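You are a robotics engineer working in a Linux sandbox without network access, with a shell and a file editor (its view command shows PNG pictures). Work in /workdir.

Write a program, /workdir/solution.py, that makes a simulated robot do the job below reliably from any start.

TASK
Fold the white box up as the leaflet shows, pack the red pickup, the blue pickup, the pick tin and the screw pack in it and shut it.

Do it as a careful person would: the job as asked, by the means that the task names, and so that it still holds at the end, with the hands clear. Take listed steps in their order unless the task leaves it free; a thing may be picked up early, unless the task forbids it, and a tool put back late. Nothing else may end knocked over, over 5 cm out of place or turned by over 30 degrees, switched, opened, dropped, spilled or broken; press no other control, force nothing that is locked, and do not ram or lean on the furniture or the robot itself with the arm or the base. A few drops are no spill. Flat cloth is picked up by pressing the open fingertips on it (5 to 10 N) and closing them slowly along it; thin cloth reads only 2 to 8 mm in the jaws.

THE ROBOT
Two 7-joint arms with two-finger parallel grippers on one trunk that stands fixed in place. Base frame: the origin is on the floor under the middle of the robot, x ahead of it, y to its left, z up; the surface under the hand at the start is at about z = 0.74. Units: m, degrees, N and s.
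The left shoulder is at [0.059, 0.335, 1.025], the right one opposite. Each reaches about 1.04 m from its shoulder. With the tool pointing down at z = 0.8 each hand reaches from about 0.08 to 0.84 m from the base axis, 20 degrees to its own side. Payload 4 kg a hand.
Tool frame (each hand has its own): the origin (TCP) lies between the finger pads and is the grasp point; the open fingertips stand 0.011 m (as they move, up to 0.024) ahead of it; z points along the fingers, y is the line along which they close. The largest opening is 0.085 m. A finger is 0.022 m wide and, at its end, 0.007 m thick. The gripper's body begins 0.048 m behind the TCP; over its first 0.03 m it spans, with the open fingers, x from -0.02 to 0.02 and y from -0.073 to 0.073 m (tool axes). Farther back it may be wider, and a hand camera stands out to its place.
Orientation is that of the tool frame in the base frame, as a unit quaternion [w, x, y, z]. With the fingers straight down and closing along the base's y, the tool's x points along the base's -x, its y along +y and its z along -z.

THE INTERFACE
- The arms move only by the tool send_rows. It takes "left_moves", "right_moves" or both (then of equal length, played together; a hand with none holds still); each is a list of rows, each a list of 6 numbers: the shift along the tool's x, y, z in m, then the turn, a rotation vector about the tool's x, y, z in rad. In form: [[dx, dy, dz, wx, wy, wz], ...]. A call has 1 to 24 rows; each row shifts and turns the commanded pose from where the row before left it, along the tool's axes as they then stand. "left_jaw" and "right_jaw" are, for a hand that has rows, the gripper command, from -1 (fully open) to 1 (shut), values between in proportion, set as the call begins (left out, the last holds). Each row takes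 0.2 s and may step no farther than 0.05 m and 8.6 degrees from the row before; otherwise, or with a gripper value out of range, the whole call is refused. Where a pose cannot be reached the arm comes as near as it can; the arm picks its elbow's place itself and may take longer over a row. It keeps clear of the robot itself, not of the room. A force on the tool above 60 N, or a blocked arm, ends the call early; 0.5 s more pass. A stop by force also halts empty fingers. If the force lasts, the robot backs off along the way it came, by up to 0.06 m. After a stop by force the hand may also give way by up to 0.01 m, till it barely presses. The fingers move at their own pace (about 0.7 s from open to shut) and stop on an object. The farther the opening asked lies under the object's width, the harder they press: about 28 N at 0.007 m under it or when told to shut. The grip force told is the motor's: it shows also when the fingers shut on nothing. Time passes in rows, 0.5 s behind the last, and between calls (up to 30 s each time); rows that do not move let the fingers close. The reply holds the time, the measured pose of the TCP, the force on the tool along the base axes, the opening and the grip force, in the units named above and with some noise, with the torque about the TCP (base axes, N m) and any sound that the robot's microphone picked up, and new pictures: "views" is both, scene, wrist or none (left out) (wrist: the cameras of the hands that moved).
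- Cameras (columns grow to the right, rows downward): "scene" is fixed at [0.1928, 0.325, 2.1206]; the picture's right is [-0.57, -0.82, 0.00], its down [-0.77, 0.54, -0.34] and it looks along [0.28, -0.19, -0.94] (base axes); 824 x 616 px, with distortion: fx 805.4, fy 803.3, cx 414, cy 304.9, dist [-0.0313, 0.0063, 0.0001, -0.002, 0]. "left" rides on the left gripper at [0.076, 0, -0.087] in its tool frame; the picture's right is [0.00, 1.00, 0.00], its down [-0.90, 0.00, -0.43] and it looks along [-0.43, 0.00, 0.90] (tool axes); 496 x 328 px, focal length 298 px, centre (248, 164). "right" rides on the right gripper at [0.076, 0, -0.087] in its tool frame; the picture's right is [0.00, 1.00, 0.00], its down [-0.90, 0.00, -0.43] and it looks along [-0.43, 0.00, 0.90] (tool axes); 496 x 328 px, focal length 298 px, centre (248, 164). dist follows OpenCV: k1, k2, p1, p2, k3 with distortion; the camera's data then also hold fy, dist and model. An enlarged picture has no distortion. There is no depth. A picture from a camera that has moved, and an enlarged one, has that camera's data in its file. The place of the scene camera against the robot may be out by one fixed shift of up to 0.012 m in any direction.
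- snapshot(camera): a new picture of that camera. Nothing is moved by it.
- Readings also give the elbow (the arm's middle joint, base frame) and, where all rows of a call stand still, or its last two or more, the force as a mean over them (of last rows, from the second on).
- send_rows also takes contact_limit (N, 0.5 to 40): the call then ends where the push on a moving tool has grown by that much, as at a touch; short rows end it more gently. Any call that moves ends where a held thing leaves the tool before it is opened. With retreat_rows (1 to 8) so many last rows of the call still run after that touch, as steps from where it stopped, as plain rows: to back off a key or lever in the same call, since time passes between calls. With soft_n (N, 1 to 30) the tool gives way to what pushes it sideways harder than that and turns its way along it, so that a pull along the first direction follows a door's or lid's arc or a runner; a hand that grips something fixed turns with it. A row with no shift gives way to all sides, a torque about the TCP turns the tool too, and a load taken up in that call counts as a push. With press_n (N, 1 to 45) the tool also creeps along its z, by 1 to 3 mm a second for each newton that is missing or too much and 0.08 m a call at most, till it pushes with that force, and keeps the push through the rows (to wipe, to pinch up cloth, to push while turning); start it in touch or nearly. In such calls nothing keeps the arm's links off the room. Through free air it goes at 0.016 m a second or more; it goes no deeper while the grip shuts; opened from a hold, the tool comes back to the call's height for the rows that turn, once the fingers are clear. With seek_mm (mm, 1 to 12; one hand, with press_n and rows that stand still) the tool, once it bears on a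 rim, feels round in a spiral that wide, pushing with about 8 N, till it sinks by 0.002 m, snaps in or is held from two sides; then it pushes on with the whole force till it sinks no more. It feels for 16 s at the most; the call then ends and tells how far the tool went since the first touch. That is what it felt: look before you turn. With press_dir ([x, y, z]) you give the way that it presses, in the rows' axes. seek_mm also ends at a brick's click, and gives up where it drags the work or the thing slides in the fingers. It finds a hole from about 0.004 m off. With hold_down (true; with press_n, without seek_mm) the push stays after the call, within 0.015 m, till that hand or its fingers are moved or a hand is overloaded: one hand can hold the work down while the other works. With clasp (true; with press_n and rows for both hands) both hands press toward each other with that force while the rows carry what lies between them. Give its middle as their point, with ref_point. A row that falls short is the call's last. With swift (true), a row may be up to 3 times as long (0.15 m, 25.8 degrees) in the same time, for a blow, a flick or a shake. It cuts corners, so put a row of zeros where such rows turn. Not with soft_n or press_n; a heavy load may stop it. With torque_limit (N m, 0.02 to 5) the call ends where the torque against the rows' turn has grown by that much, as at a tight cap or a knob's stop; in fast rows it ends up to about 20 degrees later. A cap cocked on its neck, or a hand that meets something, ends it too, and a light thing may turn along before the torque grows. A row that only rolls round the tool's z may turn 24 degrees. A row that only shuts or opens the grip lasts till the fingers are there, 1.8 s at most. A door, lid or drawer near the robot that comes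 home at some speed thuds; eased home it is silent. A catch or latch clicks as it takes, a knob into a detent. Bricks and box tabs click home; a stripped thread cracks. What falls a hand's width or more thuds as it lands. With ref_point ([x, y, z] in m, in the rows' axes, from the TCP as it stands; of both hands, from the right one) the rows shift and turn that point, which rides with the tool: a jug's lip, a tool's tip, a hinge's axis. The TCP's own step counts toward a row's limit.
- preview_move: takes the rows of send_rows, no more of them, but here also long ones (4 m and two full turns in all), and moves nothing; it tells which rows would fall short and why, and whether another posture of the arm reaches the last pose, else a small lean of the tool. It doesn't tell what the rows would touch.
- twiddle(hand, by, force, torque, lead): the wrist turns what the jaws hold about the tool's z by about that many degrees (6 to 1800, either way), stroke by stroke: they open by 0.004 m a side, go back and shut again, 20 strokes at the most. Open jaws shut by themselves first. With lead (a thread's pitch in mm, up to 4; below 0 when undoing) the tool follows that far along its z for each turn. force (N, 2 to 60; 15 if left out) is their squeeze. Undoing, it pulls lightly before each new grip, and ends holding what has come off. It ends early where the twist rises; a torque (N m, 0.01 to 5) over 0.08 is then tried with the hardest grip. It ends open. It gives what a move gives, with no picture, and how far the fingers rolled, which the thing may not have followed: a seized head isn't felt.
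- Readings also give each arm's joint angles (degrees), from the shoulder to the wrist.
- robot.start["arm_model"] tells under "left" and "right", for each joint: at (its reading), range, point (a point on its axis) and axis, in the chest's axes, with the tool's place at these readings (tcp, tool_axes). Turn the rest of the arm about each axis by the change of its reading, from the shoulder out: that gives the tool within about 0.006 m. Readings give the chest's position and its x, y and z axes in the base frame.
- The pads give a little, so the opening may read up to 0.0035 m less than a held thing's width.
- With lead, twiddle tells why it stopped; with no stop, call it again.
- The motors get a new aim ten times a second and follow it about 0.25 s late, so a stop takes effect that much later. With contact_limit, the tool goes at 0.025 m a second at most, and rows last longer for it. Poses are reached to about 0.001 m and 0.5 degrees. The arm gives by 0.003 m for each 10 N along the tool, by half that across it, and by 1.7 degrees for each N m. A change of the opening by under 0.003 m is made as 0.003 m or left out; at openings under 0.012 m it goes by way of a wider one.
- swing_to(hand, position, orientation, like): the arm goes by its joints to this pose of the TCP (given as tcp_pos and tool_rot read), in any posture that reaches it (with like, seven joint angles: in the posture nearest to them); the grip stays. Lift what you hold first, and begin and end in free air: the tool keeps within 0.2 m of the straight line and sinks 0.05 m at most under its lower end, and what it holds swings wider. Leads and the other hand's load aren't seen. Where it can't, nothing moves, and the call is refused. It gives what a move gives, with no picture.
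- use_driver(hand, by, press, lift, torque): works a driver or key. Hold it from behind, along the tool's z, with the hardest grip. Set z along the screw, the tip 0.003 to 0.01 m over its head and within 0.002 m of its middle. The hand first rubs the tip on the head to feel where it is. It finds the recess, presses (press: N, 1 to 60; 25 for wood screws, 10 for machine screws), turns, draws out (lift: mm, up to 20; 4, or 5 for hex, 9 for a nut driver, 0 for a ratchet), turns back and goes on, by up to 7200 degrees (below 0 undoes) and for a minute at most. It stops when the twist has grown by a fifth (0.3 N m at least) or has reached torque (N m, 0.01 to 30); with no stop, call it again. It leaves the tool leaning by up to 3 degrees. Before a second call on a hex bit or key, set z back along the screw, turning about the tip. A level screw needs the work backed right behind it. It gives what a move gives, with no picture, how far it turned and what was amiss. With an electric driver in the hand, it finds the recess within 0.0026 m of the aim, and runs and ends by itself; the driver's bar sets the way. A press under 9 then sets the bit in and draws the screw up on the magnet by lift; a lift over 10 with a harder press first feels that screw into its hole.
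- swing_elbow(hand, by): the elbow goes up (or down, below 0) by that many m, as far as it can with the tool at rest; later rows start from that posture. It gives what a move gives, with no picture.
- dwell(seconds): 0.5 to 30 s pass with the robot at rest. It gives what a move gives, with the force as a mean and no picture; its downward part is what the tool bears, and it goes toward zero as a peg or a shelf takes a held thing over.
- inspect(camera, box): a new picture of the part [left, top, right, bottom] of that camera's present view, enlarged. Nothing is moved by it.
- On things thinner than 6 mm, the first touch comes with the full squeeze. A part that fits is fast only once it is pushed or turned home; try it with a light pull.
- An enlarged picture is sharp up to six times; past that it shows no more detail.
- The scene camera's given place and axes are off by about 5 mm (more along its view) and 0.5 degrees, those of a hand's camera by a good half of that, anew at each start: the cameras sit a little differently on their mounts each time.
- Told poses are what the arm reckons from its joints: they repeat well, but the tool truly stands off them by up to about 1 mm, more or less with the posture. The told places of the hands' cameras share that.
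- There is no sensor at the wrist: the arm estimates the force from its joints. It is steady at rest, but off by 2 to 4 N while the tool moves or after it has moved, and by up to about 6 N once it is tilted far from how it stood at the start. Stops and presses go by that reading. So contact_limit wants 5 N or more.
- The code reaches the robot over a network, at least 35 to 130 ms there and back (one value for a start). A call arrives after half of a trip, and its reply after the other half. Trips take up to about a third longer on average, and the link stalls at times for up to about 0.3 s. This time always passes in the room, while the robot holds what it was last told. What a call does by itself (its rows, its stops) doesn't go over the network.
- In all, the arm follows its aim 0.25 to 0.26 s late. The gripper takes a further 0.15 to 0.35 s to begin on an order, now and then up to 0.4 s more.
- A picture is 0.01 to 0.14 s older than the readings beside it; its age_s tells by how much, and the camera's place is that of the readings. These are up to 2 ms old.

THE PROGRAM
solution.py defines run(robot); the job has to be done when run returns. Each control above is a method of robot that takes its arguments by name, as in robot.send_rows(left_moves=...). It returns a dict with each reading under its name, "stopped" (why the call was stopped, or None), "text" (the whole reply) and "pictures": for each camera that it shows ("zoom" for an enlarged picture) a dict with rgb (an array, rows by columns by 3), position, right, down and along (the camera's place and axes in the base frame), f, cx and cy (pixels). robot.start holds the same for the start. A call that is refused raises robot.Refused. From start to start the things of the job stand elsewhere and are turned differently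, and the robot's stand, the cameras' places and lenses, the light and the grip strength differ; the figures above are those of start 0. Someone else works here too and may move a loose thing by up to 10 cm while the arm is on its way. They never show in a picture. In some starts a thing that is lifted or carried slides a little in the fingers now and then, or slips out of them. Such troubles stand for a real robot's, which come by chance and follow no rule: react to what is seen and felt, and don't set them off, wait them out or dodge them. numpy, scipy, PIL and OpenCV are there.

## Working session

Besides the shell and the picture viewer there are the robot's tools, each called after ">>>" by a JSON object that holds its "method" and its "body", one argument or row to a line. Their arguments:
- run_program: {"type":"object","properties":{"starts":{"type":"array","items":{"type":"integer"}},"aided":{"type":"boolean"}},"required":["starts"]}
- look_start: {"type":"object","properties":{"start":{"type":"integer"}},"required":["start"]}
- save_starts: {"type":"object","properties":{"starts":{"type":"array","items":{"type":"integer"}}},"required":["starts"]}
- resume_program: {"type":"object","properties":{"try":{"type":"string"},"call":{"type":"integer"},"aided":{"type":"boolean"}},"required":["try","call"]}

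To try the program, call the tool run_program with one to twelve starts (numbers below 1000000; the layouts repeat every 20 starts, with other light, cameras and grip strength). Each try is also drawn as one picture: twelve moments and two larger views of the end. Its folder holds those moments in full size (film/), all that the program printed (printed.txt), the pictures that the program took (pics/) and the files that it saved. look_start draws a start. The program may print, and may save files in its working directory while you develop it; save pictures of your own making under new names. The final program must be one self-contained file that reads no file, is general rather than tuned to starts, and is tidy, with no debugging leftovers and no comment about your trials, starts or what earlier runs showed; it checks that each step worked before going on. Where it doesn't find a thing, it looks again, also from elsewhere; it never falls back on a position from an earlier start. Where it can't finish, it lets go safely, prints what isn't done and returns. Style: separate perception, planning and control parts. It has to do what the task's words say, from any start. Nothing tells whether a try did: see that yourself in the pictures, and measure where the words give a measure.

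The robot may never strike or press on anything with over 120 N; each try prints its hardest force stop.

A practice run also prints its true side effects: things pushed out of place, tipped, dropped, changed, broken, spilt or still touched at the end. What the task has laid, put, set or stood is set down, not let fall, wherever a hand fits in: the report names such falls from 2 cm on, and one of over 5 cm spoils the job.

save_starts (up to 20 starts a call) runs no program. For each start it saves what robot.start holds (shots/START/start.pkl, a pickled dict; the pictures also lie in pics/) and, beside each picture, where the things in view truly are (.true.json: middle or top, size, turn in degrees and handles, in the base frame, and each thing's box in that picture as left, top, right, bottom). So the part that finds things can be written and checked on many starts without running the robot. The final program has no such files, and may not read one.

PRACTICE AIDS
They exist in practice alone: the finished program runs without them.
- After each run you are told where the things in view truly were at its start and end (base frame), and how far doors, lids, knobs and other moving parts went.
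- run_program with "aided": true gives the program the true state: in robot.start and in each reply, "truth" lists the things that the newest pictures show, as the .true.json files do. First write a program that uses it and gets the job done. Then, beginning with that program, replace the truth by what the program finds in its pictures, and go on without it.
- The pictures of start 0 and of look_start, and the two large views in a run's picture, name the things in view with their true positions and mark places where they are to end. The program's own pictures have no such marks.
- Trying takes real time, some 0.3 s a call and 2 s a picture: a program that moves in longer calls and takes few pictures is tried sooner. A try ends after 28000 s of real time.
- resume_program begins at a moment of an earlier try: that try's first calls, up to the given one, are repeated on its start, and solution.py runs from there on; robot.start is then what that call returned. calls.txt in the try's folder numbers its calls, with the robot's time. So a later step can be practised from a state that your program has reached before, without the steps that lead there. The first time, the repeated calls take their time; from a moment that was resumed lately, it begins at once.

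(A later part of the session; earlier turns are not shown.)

```bash
cd /workdir && ls && wc -l src/*.py && cat mk
```

```text
__pycache__
dev
mk
old
pics
pr
ps
runs
shots
solution.py
src
start0
tools
  117 src/aid.py
  248 src/p0_models.py
  401 src/p1_perception.py
  431 src/p2_planning.py
  179 src/p3_control.py
  457 src/p4_job.py
 1833 total
#!/usr/bin/env python3
"""mk [truth] [last=N] [from=RUN:STEP] [at=RUN:CALL exp=FILE] [final]"""
import sys,glob,pickle,zlib,base64,py_compile,os
os.chdir('/workdir'); a=dict((x.split('=')+[1])[:2] for x in sys.argv[1:])
s=''.join(open(f).read() for f in sorted(glob.glob('src/p*.py')))
def rundir(r):
    r,_,k=r.partition('.'); return sorted(glob.glob(f'runs/{r}_start{k or "*"}'))[0]
if 'final' not in a:
    first,res,n0=0,'None',0
    if 'from' in a or 'at' in a:
        r,first=a.get('from',a.get('at')).split(':'); d=rundir(r)
        if 'at' in a:
            n0=int(first); first,dyn=pickle.load(open(f'{d}/calls.pkl','rb'))[n0]; _,st=pickle.load(open(f'{d}/state{first}.pkl','rb')); st=st[:2]+pickle.loads(dyn)
        else: n0,st=pickle.load(open(f'{d}/state{first}.pkl','rb'))
        print('resume',os.path.basename(d),'call',n0)
        res=f"__import__('pickle').loads(__import__('zlib').decompress(__import__('base64').b64decode({base64.b64encode(zlib.compress(pickle.dumps(st)))!r})))"
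    s+=f"\nTRUTH={'truth' in a}; FIRST={first}; LAST={a.get('last',99)}; N0={n0}; EXPERIMENT=None\nRESUME={res}\n"+open('src/aid.py').read()
    if 'exp' in a: s+='\n'+open(a['exp']).read()+'\nEXPERIMENT=experiment\n'
open('solution.py','w').write(s); py_compile.compile('solution.py',doraise=True)
```

```bash
cd /workdir && cat src/p0_models.py
```

```text
"""Fold the white mailer box as its leaflet shows, pack four things in it and shut it.

Lengths are in mm and angles in degrees. The bench frame is the robot's base frame raised to the
bench top. The box frame has its origin on the bench under the middle of the box's floor, with X
away from the robot and Y toward the lid.
"""
import re
from collections import namedtuple

import cv2
import numpy as np
from scipy.optimize import least_squares
from scipy.spatial.transform import Rotation

inv = np.linalg.inv
norm = np.linalg.norm


class Trouble(Exception):
    """A step of the job could not be done."""


# --------------------------------------------------------------------------------------------
# Geometry
# --------------------------------------------------------------------------------------------

def sind(angle):
    return np.sin(np.radians(angle))


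def cosd(angle):
    return np.cos(np.radians(angle))


def unit(vector):
    return np.asarray(vector, float) / norm(vector)


def wrapped(angle, period=360):
    return (angle + period / 2) % period - period / 2


def rot(axis, angle):
    return cv2.Rodrigues(unit(axis) * np.radians(angle))[0]


def rx(angle):
    return rot((1, 0, 0), angle)


def ry(angle):
    return rot((0, 1, 0), angle)


def rz(angle):
    return rot((0, 0, 1), angle)


def pose(rotation=np.eye(3), point=(0, 0, 0)):
    matrix = np.eye(4)
    matrix[:3, :3] = rotation
    matrix[:3, 3] = point
    return matrix


def shift(x=0, y=0, z=0):
    return pose(point=(x, y, z))


def level_pose(x, y, yaw):
    return pose(rz(yaw), (x, y, 0))


def yaw_of(frame):
    return np.degrees(np.arctan2(frame[1, 0], frame[0, 0]))


def apply(frame, points):
    return np.asarray(points, float) @ frame[:3, :3].T + frame[:3, 3]


def turn(point, axis, angle):
    """The rigid motion about the line through point along axis."""
    rotation = rot(axis, angle)
    return pose(rotation, np.asarray(point, float) - rotation @ point)


def difference(start, end):
    """Shift and rotation vector (rad) from start to end, in the axes of start."""
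    step = inv(start) @ end
    return step[:3, 3], Rotation.from_matrix(step[:3, :3]).as_rotvec()


# --------------------------------------------------------------------------------------------
# Models: the grippers, the box and the things to pack
# --------------------------------------------------------------------------------------------

HANDS = ('left', 'right')
OTHER = {'left': 'right', 'right': 'left'}
BENCH_HEIGHT = 740.0
FULL_OPENING = 85.3
TIP = 24.0            # from the TCP to the end of the shut fingers
HALF_FINGER = 11.0    # half a finger's width
WRIST = 309.0         # from the TCP back to the middle of the wrist
CAMERA_PLACE = np.array([76.0, 0.0, -87.0])
CAMERA_PITCH = 25.5
DOWN = np.diag([-1.0, 1.0, -1.0])


def tip_length(opening):
    """The fingertips draw back on an arc as they open."""
    return TIP - 0.94 * (56.8 - np.sqrt(57 ** 2 - (opening / 2 - 5) ** 2))


def attitude(spin=0, lean=0, toward=0):
    """Fingers down, spun about the vertical, with the wrist leaning to the azimuth `toward`."""
    return rot((-sind(toward), cosd(toward), 0), lean) @ rz(spin) @ DOWN


def tool(point, rotation, opening=0, offset=(0, 0), depth=0):
    """The TCP pose that puts a point of the fingers at `point`.

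    That point lies `depth` behind the fingertips, and `offset` from the tool's axis.
    """
    return pose(rotation, point - rotation @ (*offset, tip_length(opening) - depth))


def gripper_blocks(opening):
    """The gripper, its camera and the wrist as blocks in the tool frame: (block, axis, low/high)."""
    half, end = opening / 2, tip_length(opening)
    knuckle = max(60, 30 + half)
    return np.array([
        (-11, 11, half, half + 11.5, end - 40, end), (-11, 11, -half - 11.5, -half, end - 40, end),
        (-13.5, 13.5, half, half + 30, -48, end - 40), (-13.5, 13.5, -half - 30, -half, -48, end - 40),
        (-19, 19, -knuckle, knuckle, -70, -48), (-19, 19, -40, 40, -96, -70),
        (-35, 35, -35, 35, -200, -96), (-44, 44, -44, 44, -350, -200),
        (64, 98, -12, 12, -116, -84), (35, 82, -45, 45, -161, -136), (-55, -32, -12, 12, -119, -81),
    ], float).reshape(-1, 3, 2)


def gripper_skin(opening, spacing=14):
    """Points all over the gripper's surface, in the tool frame."""
    skin = []
    for block in gripper_blocks(opening):
        ticks = [np.linspace(low, high, int((high - low) / spacing) + 2) for low, high in block]
        grid = np.stack(np.meshgrid(*ticks), -1).reshape(-1, 3)
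        skin.append(grid[((grid == block[:, 0]) | (grid == block[:, 1])).sum(1) >= 2])
    return np.concatenate(skin)


Panel = namedtuple('Panel', 'parent pivot axis outline cuts')
HALF_CARD = 1.5
SIDE_HINGE, SIDE_HEIGHT, EAR_HINGE, WING_HINGE = 86.5, 48.5, 73.2, 81.5
FRONT_HINGE, TOP_HINGE, INNER_HINGE, INNER_EDGE = -76.5, -124.7, -131.7, -176.5
BACK_HINGE, LID_HINGE, FLAP_HINGE, FLAP_EDGE = 76.6, 124.9, 267.8, 307.0
ENDS = {'near': -1, 'far': 1}


def blank_panels():
    """The panels of the flat blank, parents first. `cuts` are the free edges of each."""
    def mirrored(line):
        return [(-x, y) for x, y in line[::-1]]

    def across(parent, y, way, half, open_end=False):
        cuts = [half + mirrored(half)] if open_end else [half, mirrored(half)]
        return Panel(parent, (0, y, HALF_CARD), (way, 0, 0), half + mirrored(half), cuts)

    base = [(SIDE_HINGE, FRONT_HINGE), (SIDE_HINGE, BACK_HINGE)]
    slot = [(30, -72), (30, -67.2), (66.5, -67.2), (66.5, -72), (30, -72)]
    panels = {
        'base': Panel(None, None, None, base + mirrored(base), [slot, mirrored(slot)]),
        'front': across('base', FRONT_HINGE, -1, [(88, FRONT_HINGE), (88, TOP_HINGE)]),
        'top': across('front', TOP_HINGE, -1, [(84.5, TOP_HINGE), (84, INNER_HINGE)]),
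        'inner': across('top', INNER_HINGE, -1, [(84, INNER_HINGE), (81.5, INNER_EDGE), (64.5, INNER_EDGE),
                                                 (64.5, -179.5), (31.5, -179.5), (31.5, INNER_EDGE)], True),
        'back': across('base', BACK_HINGE, 1, [(87, BACK_HINGE), (87, LID_HINGE)]),
        'lid': across('back', LID_HINGE, 1, [(82.5, LID_HINGE), (82.5, FLAP_HINGE)])._replace(cuts=[]),
        'flap': across('lid', FLAP_HINGE, 1, [(77.5, FLAP_HINGE), (66.5, FLAP_EDGE)], True),
    }
    for end, sign in ENDS.items():
        def here(line):
            return [(sign * x, y) for x, y in line]

        edge = SIDE_HINGE + SIDE_HEIGHT
        side = here([(SIDE_HINGE, -EAR_HINGE), (edge, -EAR_HINGE), (edge, EAR_HINGE), (SIDE_HINGE, EAR_HINGE)])
        wing = here([(82.5, 131), (92, 134), (98, 138), (106, 148), (114, 162), (121.5, 176), (121.5, 246), (82.5, 261)])
        panels[f'{end}_side'] = Panel('base', (sign * SIDE_HINGE, 0, HALF_CARD), (0, -sign, 0), side, [side[1:3]])
        panels[f'{end}_wing'] = Panel('lid', (sign * WING_HINGE, 0, HALF_CARD), (0, -sign, 0), wing, [wing])
        for name, way, length in (('front', -1, 132.5), ('back', 1, 128.5)):
            ear = here([(90, way * EAR_HINGE), (90, way * length), (124, way * length),
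                        (133.5, way * (length - 19.5)), (133.5, way * EAR_HINGE)])
            panels[f'{end}_{name}_ear'] = Panel(f'{end}_side', (0, way * EAR_HINGE, HALF_CARD), (way, 0, 0), ear, [ear])
    return panels


PANELS = blank_panels()


def folded(name, **angles):
    """Where a panel goes, from the flat blank to the box frame, with the hinges at these angles."""
    panel = PANELS[name]
    if panel.parent is None:
        return np.eye(4)
    return folded(panel.parent, **angles) @ turn(panel.pivot, panel.axis, angles.get(name, 0))


def lineage(name):
    """The hinges between the box's floor and a panel."""
    return [] if name == 'base' else [name] + lineage(PANELS[name].parent)


class Carton:
    """What is known of the box: its pose on the bench and the angle of every hinge."""

    def __init__(self, frame):
        self.frame = frame
        self.angles = {name: 0.0 for name in PANELS if name != 'base'}

    def places(self, **changed):
        """Where each panel goes, from the flat blank to the bench."""
        angles, places = {**self.angles, **changed}, {'base': self.frame}
        for name in self.angles:
            panel = PANELS[name]
            places[name] = places[panel.parent] @ turn(panel.pivot, panel.axis, angles[name])
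        return places


Kind = namedtuple('Kind', 'colour length width height place')
ITEMS = {   # in packing order; `place` is x, y and yaw in the box frame
    'pick tin': Kind('tin', 48, 48, 19, (48, 29, 0)),
    'screw pack': Kind('green', 60, 36, 19, (45, -28, -90)),
    'red pickup': Kind('red', 89, 38, 21, (-27, 30, 0)),
    'blue pickup': Kind('blue', 89, 38, 21, (-27, -27, 0)),
}


def item_outline(name):
    kind = ITEMS[name]
    if kind.length == kind.width:
        around = np.arange(0, 360, 30)
        return np.c_[cosd(around), sind(around)] * kind.width / 2
    return np.array([(1, 1), (-1, 1), (-1, -1), (1, -1)]) * (kind.length / 2, kind.width / 2)


def raised(points, z=0.0):
    points = np.asarray(points, float)
    return np.concatenate([points, np.full(points.shape[:-1] + (1,), z)], -1)
```

```bash
cd /workdir && cat src/p1_perception.py
```

```text
# --------------------------------------------------------------------------------------------
# Perception
# --------------------------------------------------------------------------------------------

def tool_pose(reading, hand):
    w, x, y, z = reading[f'{hand}_tool_rot']
    point = np.array(reading[f'{hand}_tcp_pos']) * 1000 - (0, 0, BENCH_HEIGHT)
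    return pose(Rotation.from_quat([x, y, z, w]).as_matrix(), point)


class Camera:
    """What is learnt about a hand's camera: its error of mounting and the colour of the bench in it."""

    def __init__(self, rgb):
        self.mount = np.zeros(6)
        tones = self.tones(rgb).reshape(-1, 3)
        warm = tones[(tones[:, 0] - tones[:, 1] > 0.35) & (tones[:, 2] > 3.8)]
        self.wood = np.median(warm if len(warm) > 500 else tones, axis=0)

    @staticmethod
    def tones(rgb):
        """Redness, blueness and brightness, all logarithmic."""
        red, green, blue = cv2.split(np.log(cv2.GaussianBlur(rgb.astype(np.float32), (0, 0), 0.8) + 4))
        return np.dstack([red - green, blue - green, green])


class View:
    """A hand camera's picture, with the places of both grippers when it was taken."""

    def __init__(self, camera, picture, reading):
        self.camera = camera
        self.picture = picture
        self.told = pose(np.c_[picture['right'], picture['down'], picture['along']],
                         np.array(picture['position']) * 1000 - (0, 0, BENCH_HEIGHT))
        self.grippers = [(tool_pose(reading, hand), reading[f'{hand}_width'] * 1000) for hand in HANDS]
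        self.white = self._whiteness()
        self.masks = self._colour_masks()
        self.clear = self._clear_of_grippers()

    def eye(self):
        mount = self.camera.mount
        return self.told @ pose(cv2.Rodrigues(np.radians(mount[3:]))[0], mount[:3])

    def project(self, points):
        """Column and row of bench points; pixel centres lie at whole numbers."""
        local = apply(inv(self.eye()), points)
        depth = np.maximum(local[..., 2], 1.0)
        x, y = local[..., 0] / depth, local[..., 1] / depth
        picture = self.picture
        k1, k2, p1, p2, k3 = picture.get('dist', np.zeros(5))
        r2 = np.minimum(x * x + y * y, 2.0)
        gain = 1 + r2 * (k1 + r2 * (k2 + r2 * k3))
        x, y = x * gain + 2 * p1 * x * y + p2 * (r2 + 2 * x * x), y * gain + 2 * p2 * x * y + p1 * (r2 + 2 * y * y)
        return np.stack([picture['cx'] + picture['f'] * x, picture['cy'] + picture.get('fy', picture['f']) * y], -1) - 0.5

    @staticmethod
    def sample(image, pixels):
        pixels = np.clip(pixels, -1e4, 1e4).astype(np.float32)
        return cv2.remap(image, pixels[..., 0], pixels[..., 1], cv2.INTER_LINEAR)

    def _whiteness(self):
        """About 1 on lit card, and 0 on wood and brown cut edges, whether lit or in shadow."""
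        red, _, blue = cv2.split(cv2.GaussianBlur(self.picture['rgb'].astype(np.float32), (0, 0), 0.6))
        white = blue - red * np.exp(self.camera.wood[1] - self.camera.wood[0])
        return (white / max(np.percentile(white, 95), 40)).astype(np.float32)

    def _colour_masks(self):
        red, blue, light = cv2.split((Camera.tones(self.picture['rgb']) - self.camera.wood).astype(np.float32))
        yellow = (blue < -0.42) & (np.abs(red) < 0.4) & (light > -1.0)
        black = (light < -0.65) & (blue > -0.05) & (np.abs(red + 0.15) < 0.3)
        masks = {
            'wood': (np.abs(red + 0.3 * blue) < 0.13) & (blue > -0.42) & (blue < 0.19) & (light > -1.2),
            'card': (np.abs(red + 0.19) < 0.16) & (blue > 0.2) & (blue < 0.56) & (light > -0.75),
            'red': (red > 0.27) & (blue > 0.14),
            'blue': (red < -0.3) & (blue > 0.56),
            'green': (red < -0.48) & (blue < 0.25),
            'tin': yellow | (black & (cv2.dilate(yellow.astype(np.uint8), np.ones((13, 13), np.uint8)) > 0)),
        }
        return {name: mask.astype(np.float32) for name, mask in masks.items()}

    def _clear_of_grippers(self):
        clear = np.ones(self.white.shape, np.float32)
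        to_eye = inv(self.eye())
        for frame, opening in self.grippers:
            for block in gripper_blocks(opening):
                ticks = [np.linspace(low - 2, high + 2, 4) for low, high in block]
                points = apply(frame, np.stack(np.meshgrid(*ticks), -1).reshape(-1, 3))
                points = points[apply(to_eye, points)[:, 2] > 25]
                if len(points) > 2:
                    cv2.fillConvexPoly(clear, cv2.convexHull(np.round(self.project(points)).astype(np.int32)), 0)
        clear[[0, -1]] = clear[:, [0, -1]] = 0
        return clear


class Grid:
    """A top view of a part of the bench; rows run along y and columns along x."""

    def __init__(self, low, high, cell):
        self.low, self.cell = np.array(low, float), cell
        self.points = np.stack(np.meshgrid(np.arange(low[0], high[0], cell), np.arange(low[1], high[1], cell)), -1)
        self.shape = self.points.shape[:2]

    def cells(self, points):
        return (np.asarray(points, float)[..., :2] - self.low) / self.cell

    def at(self, image, points):
        cells = np.round(self.cells(points)).astype(int)
        return image[np.clip(cells[..., 1], 0, self.shape[0] - 1), np.clip(cells[..., 0], 0, self.shape[1] - 1)]

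    def drawn(self, polygons, margin=0):
        image = np.zeros(self.shape, np.uint8)
        for polygon in polygons:
            cv2.fillPoly(image, [np.round(self.cells(polygon) * 16).astype(np.int32)], 1, shift=4)
        return self.distance(image > 0) <= margin

    def distance(self, mask):
        """How far each cell is from the mask."""
        return cv2.distanceTransform((~mask).astype(np.uint8), cv2.DIST_L2, cv2.DIST_MASK_PRECISE) * self.cell

    def seen(self, view, colour, z=0.0):
        """Where the view shows that colour at height z, and where it shows the bench at all."""
        pixels = view.project(raised(self.points, z))
        clear = view.sample(view.clear, pixels) > 0.99
        return (view.sample(view.masks[colour], pixels) > 0.5) & clear, clear


BENCH = Grid((60, -620), (1060, 860), 4)


def blank_polygons(frame):
    return [apply(frame, raised(panel.outline)) for panel in PANELS.values()]


def find_blank(views):
    """The rough pose of the flat blank anywhere on the bench, or None."""
    card, seen = np.sum([BENCH.seen(view, 'card', 3) for view in views], axis=0)
    evidence = ((2 * card - seen) / np.maximum(seen, 1)).astype(np.float32)
    stamp = Grid((-280, -280), (281, 281), BENCH.cell)
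    border = stamp.shape[0] // 2
    evidence = np.pad(evidence, border)
    best_score, best = 0.9, None
    for yaw in range(-180, 180, 3):
        centred = pose(rz(yaw)) @ shift(y=-64)
        polygons = blank_polygons(centred)
        inside = stamp.drawn(polygons)
        around = stamp.drawn(polygons, 20) & ~inside
        template = (inside / inside.sum() - around / around.sum()).astype(np.float32)
        _, score, _, (column, row) = cv2.minMaxLoc(cv2.matchTemplate(evidence, template, cv2.TM_CCORR))
        if score > best_score:
            best_score, best = score, shift(*BENCH.points[row, column]) @ centred
    return best


def find_item(view, name, near=None, radius=160):
    """The pose of a thing that stands on the bench or the box's floor, or None."""
    kind = ITEMS[name]
    grid = Grid((120, -560), (1000, 500), 2.5) if near is None else Grid(near[:2] - radius, near[:2] + radius, 1)
    tops, clear = grid.seen(view, kind.colour, kind.height)
    feet, _ = grid.seen(view, kind.colour, 2)
    hidden = grid.distance(~clear) < 2 * grid.cell
    best_error, best = 16, None
    for outline in blobs(tops, grid):
        top = cv2.fillConvexPoly(np.zeros(grid.shape, np.uint8), outline, 1) > 0
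        for foot_outline in blobs(feet, grid):
            both = top & (cv2.fillConvexPoly(np.zeros(grid.shape, np.uint8), foot_outline, 1) > 0)
            if both.sum() * grid.cell ** 2 < 0.5 * kind.length * kind.width or (both & hidden).any():
                continue
            centre, sides, yaw = cv2.minAreaRect(grid.points[both].astype(np.float32))
            error = abs(max(sides) + grid.cell - kind.length) + abs(min(sides) + grid.cell - kind.width)
            if error < best_error:
                best_error, best = error, level_pose(*centre, yaw + 90 * (sides[1] > sides[0]))
    return best


def blobs(mask, grid):
    """Convex outlines, in cells, of the mask's patches that are about as large as a thing to pack."""
    size = int(5 / grid.cell) | 1
    mask = cv2.morphologyEx(mask.astype(np.uint8), cv2.MORPH_CLOSE, np.ones((size, size), np.uint8))
    hulls = [cv2.convexHull(c) for c in cv2.findContours(mask, cv2.RETR_EXTERNAL, cv2.CHAIN_APPROX_SIMPLE)[0]]
    return [hull for hull in hulls if 1000 < cv2.contourArea(hull) * grid.cell ** 2 < 8000]


class Bench:
    """The bench top as seen from several sides: its extent and what stands on it besides the job's things."""

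    def __init__(self, views, blank, items):
        wood = np.any([BENCH.seen(view, 'wood')[0] for view in views], axis=0)
        wood = cv2.morphologyEx(wood.astype(np.uint8), cv2.MORPH_OPEN, np.ones((2, 2), np.uint8)) > 0
        x, y = BENCH.points[..., 0], BENCH.points[..., 1]
        self.front = x[:, wood.sum(0) * BENCH.cell > 150].min()
        self.wall = y[wood.sum(1) * BENCH.cell > 60].max()
        shapes = [apply(frame, raised(item_outline(name))) for name, frame in items.items()]
        own = BENCH.drawn(blank_polygons(blank), 10) | BENCH.drawn(shapes, 16)
        blocked = ~(wood | own) & ((x > self.front + 10) | (y > self.wall))
        blocked = cv2.morphologyEx(blocked.astype(np.uint8), cv2.MORPH_OPEN, np.ones((3, 3), np.uint8))
        tall = cv2.morphologyEx(blocked, cv2.MORPH_OPEN, np.ones((22, 22), np.uint8))
        self.room = BENCH.distance(blocked > 0)
        self.headroom = BENCH.distance(tall > 0)



def dotted(line, spacing=6.0):
    """Points along a chain of straight edges, clear of the corners, and the edges' directions there."""
    points, along = [], []
    for start, end in zip(np.array(line[:-1], float), np.array(line[1:], float)):
        count = int(norm(end - start) / spacing)
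        points += [start + (end - start) * (k + 0.5) / count for k in range(count)]
        along += [unit(end - start)] * count
    return raised(np.reshape(points, (-1, 2)), HALF_CARD), raised(np.reshape(along, (-1, 2)))


def cut_edges(name):
    """Points on a panel's cut edges, with the direction that leads off the card."""
    panel = PANELS[name]
    points, along = (np.concatenate(part) for part in zip(*map(dotted, panel.cuts or [[]])))
    outward = np.cross(along, (0, 0, 1))
    if name != 'base':
        outline = np.float32(panel.outline)
        inward = [cv2.pointPolygonTest(outline, tuple(p[:2]), False) > 0 for p in points + 1.5 * outward]
        outward[np.array(inward, bool)] *= -1
    return points, outward


BLANK_GRID = Grid((-145, -190), (145, 320), 1)
PANEL_MAPS = {name: BLANK_GRID.drawn([panel.outline], 1) for name, panel in PANELS.items()}
CUT_EDGES = {name: cut_edges(name) for name in PANELS}
CREASES = {name: dotted([panel.outline[0], panel.outline[-1]])[0] for name, panel in PANELS.items() if name != 'base'}


class Outline:
    """The points of the box's edges that a view should show, and the way off the card at each."""

    def __init__(self, view, places):
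        self.view, self.places = view, places
        self.eye = view.eye()[:3, 3]
        cuts = [self._cut_edge(name) for name in PANELS]
        folds = [self._fold(name) for name in CREASES]
        panels, points, along, outward = (np.concatenate(part) for part in zip(*cuts, *folds))
        is_fold = np.arange(len(points)) >= sum(len(cut[0]) for cut in cuts)
        pixels = view.project(points)
        tangents = view.project(points + along) - pixels
        normals = tangents[:, ::-1] * (1, -1) / np.maximum(norm(tangents, axis=1, keepdims=True), 1e-6)
        normals *= np.sign(np.sum((view.project(points + outward) - pixels) * normals, axis=1, keepdims=True))
        shown = (view.sample(view.clear, pixels[None])[0] > 0.99) & (norm(tangents, axis=1) > 0.25)
        shown &= ~self._meets_card(points, 0, 0.985) & ~(is_fold & self._meets_card(points + 3 * outward, 0, np.inf))
        self.panels, self.points, self.pixels, self.normals = (a[shown] for a in (panels, points, pixels, normals))

    def _cut_edge(self, name):
        """The cut edges of the face that is turned to the camera."""
        place = self.places[name]
        points, outward = CUT_EDGES[name]
        rays = apply(inv(place), self.eye) - points
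        facing = rays[:, 2] / norm(rays, axis=1)
        points = points + np.outer(np.sign(facing), (0, 0, HALF_CARD))
        points, outward = apply(place, points[abs(facing) > 0.06]), outward[abs(facing) > 0.06] @ place[:3, :3].T
        return np.full(len(points), name, object), points, np.cross(outward, place[:3, 2]), outward

    def _fold(self, name):
        """A crease, where both of its panels lie to one side of it in the picture."""
        panel, place = PANELS[name], self.places[name]
        flat_way = np.cross((0, 0, 1), panel.axis)
        child, parent = place[:3, :3] @ flat_way, -self.places[panel.parent][:3, :3] @ flat_way
        points, axis = apply(place, CREASES[name]), place[:3, :3] @ panel.axis
        across = unit(np.cross(axis, self.eye - points[0]))
        outward = -across * np.sign(across @ (child + parent))
        count = len(points) if max(outward @ child, outward @ parent) < 0.03 else 0
        return (np.full(count, name, object), points[:count] + HALF_CARD * outward,
                np.tile(axis, (count, 1)), np.tile(outward, (count, 1)))

    def _meets_card(self, points, nearest, farthest):
        """Whether the rays from the camera to these points meet a panel between two shares of the way."""
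        met = np.zeros(len(points), bool)
        for name, place in self.places.items():
            to_blank = inv(place)
            eye, ends = apply(to_blank, self.eye), apply(to_blank, points)
            share = (eye[2] - HALF_CARD) / (eye[2] - ends[:, 2] + 1e-9)
            hits = np.clip(eye + share[:, None] * (ends - eye), -1e4, 1e4)
            met |= (share > nearest) & (share < farthest) & BLANK_GRID.at(PANEL_MAPS[name], hits)
        return met

    def search(self, reach):
        """The distance in pixels to the best drop in whiteness near each point, and that drop."""
        if not len(self.points):
            return np.zeros(0), np.zeros(0)
        offsets = np.arange(-reach - 1.5, reach + 1.6, 0.5)
        across = self.pixels[:, None] + offsets[:, None] * self.normals[:, None]
        tangents = self.normals[:, None, ::-1] * (1, -1)
        profile = np.mean([self.view.sample(self.view.white, across + k * tangents) for k in (-1.5, 0, 1.5)], axis=0)
        drops, offsets = profile[:, :-4] - profile[:, 4:], offsets[2:-2]
        best = 1 + np.argmax(np.minimum(drops, 0.3 + 0.2 * drops)[:, 1:-1] * (1 - 0.3 * abs(offsets[1:-1]) / reach), axis=1)
        before, peak, after = (drops[np.arange(len(best)), best + k] for k in (-1, 0, 1))
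        fraction = np.clip((before - after) / np.minimum(2 * (before - 2 * peak + after), -1e-6), -1, 1)
        return offsets[best] + 0.5 * fraction, peak

    def support(self):
        """For each point, from 0 to 1, how well the picture shows an edge there."""
        return np.clip(self.search(1.0)[1] / 0.22, 0, 1)

    def slopes(self, velocities):
        """How fast the edges move across themselves in the picture, for each field of velocities."""
        return np.sum((self.view.project(self.points + 0.01 * velocities) - self.pixels) * self.normals, axis=-1).T / 0.01

    def spin(self, point, axis):
        """The points' velocities for one degree about an axis."""
        return np.radians(np.cross(axis, self.points - point))


def refine(carton, views, spreads, cameras=(), reaches=(9, 5, 3, 2, 2)):
    """Fit the box's pose, the hinges in `spreads` and these cameras' mounts to the edges in the views."""
    def values():
        return np.concatenate([carton.frame[:2, 3], [yaw_of(carton.frame)], [carton.angles[name] for name in spreads],
                               *[camera.mount for camera in cameras]])

    def fields(outline):
        slide = [np.broadcast_to(axis, outline.points.shape) for axis in np.eye(3)[:2]]
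        slide.append(outline.spin(carton.frame[:3, 3], (0, 0, 1)))
        for name in spreads:
            place, panel = outline.places[name], PANELS[name]
            moved = np.array([name in lineage(other) for other in outline.panels])
            slide.append(outline.spin(apply(place, panel.pivot), place[:3, :3] @ panel.axis) * moved[:, None])
        for camera in cameras:
            axes = -outline.view.eye()[:3, :3].T * (camera is outline.view.camera)
            slide += [np.broadcast_to(axis, outline.points.shape) for axis in axes]
            slide += [outline.spin(outline.eye, axis) for axis in axes]
        return np.array(slide)

    expected = values()
    expected[len(expected) - 6 * len(cameras):] = 0
    stiffness = 1 / np.array([20, 20, 10, *spreads.values(), *[3, 3, 3, 0.3, 0.3, 0.3] * len(cameras)]) ** 2
    for reach in reaches:
        outlines = [outline for outline in (Outline(view, carton.places()) for view in views) if len(outline.points)]
        if not outlines:
            return
        slopes = np.concatenate([outline.slopes(fields(outline)) for outline in outlines])
        offsets, drops = np.concatenate([outline.search(reach) for outline in outlines], axis=1)
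        step = np.zeros(len(expected))
        for scale in (reach, reach / 2, reach / 4, reach / 4):
            weights = 0.3 * np.clip(drops / 0.15 - 0.5, 0, 1) / (1 + ((offsets - slopes @ step) / max(scale, 0.8)) ** 2) ** 2
            step = np.linalg.solve(slopes.T * weights @ slopes + np.diag(stiffness),
                                   slopes.T * weights @ offsets + stiffness * (expected - values()))
        fitted = values() + step
        carton.frame = level_pose(*fitted[:3])
        carton.angles.update(zip(spreads, fitted[3:]))
        for camera, mount in zip(cameras, fitted[3 + len(spreads):].reshape(-1, 6)):
            camera.mount = mount


def agreement(views, places):
    """The count of edge points that the views bear out, less those that they belie, and the share borne out."""
    support = np.concatenate([Outline(view, places).support() for view in views])
    return np.sum(support - 0.45), np.sum(support) / max(len(support), 40)


def relocate(carton, view):
    """Search the bench around the box's last pose for the pose that suits the view best."""
    white = cv2.GaussianBlur(np.minimum(view.white, 0.6) * view.clear, (0, 0), 2.5)
    outline = Outline(view, carton.places())
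    inside, outside = (apply(inv(carton.frame), outline.points[::3]), 5 * outline.normals[::3])
    ticks = np.arange(-126, 127, 6.0)
    moves = raised(np.stack(np.meshgrid(ticks, ticks), -1).reshape(-1, 1, 2))
    best_score, best = -np.inf, carton.frame
    for yaw in range(-42, 43, 3) if len(inside) else ():
        frame = carton.frame @ pose(rz(yaw))
        pixels = view.project(apply(frame, inside) + moves)
        scores = (view.sample(white, pixels - outside) - view.sample(white, pixels + outside)).sum(1)
        if scores.max() > best_score:
            best_score, best = scores.max(), shift(*moves[scores.argmax(), 0]) @ frame
    carton.frame = best


def fit_carton(carton, views, hinges=()):
    """Update the box's pose and angles from the views; `hinges` may be anywhere. False if they do not show it."""
    def settle():
        spreads = {name: 2 for name, angle in carton.angles.items() if angle > 10}
        refine(carton, views, {**spreads, **dict.fromkeys(hinges, 6)})
        for name in hinges:
            trials = [carton.angles[name], *range(0, 130, 3)]
            scores = [agreement(views, carton.places(**{name: angle}))[0] for angle in trials]
            if max(scores) > scores[0] + 4:
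                carton.angles[name] = float(trials[np.argmax(scores)])
        if hinges:
            refine(carton, views, {**spreads, **dict.fromkeys(hinges, 6)}, reaches=(4, 2, 2))
        return agreement(views, carton.places()), carton.frame, carton.angles

    frame, angles = carton.frame, dict(carton.angles)
    fits = [settle()]
    if fits[0][0][1] < 0.7:
        carton.frame, carton.angles = frame, dict(angles)
        relocate(carton, views[0])
        fits.append(settle())
    (_, share), carton.frame, carton.angles = max(fits, key=lambda fit: fit[0][0])
    if share < 0.5:
        carton.frame, carton.angles = frame, angles
    return share >= 0.5


def calibrate_cameras(carton, views):
    """Find the hand cameras' mounting errors from views of the flat blank from several sides."""
    refine(carton, views, {}, reaches=(12, 8))
    refine(carton, views, {}, list({id(view.camera): view.camera for view in views}.values()), (8, 5, 3, 2, 2))
```

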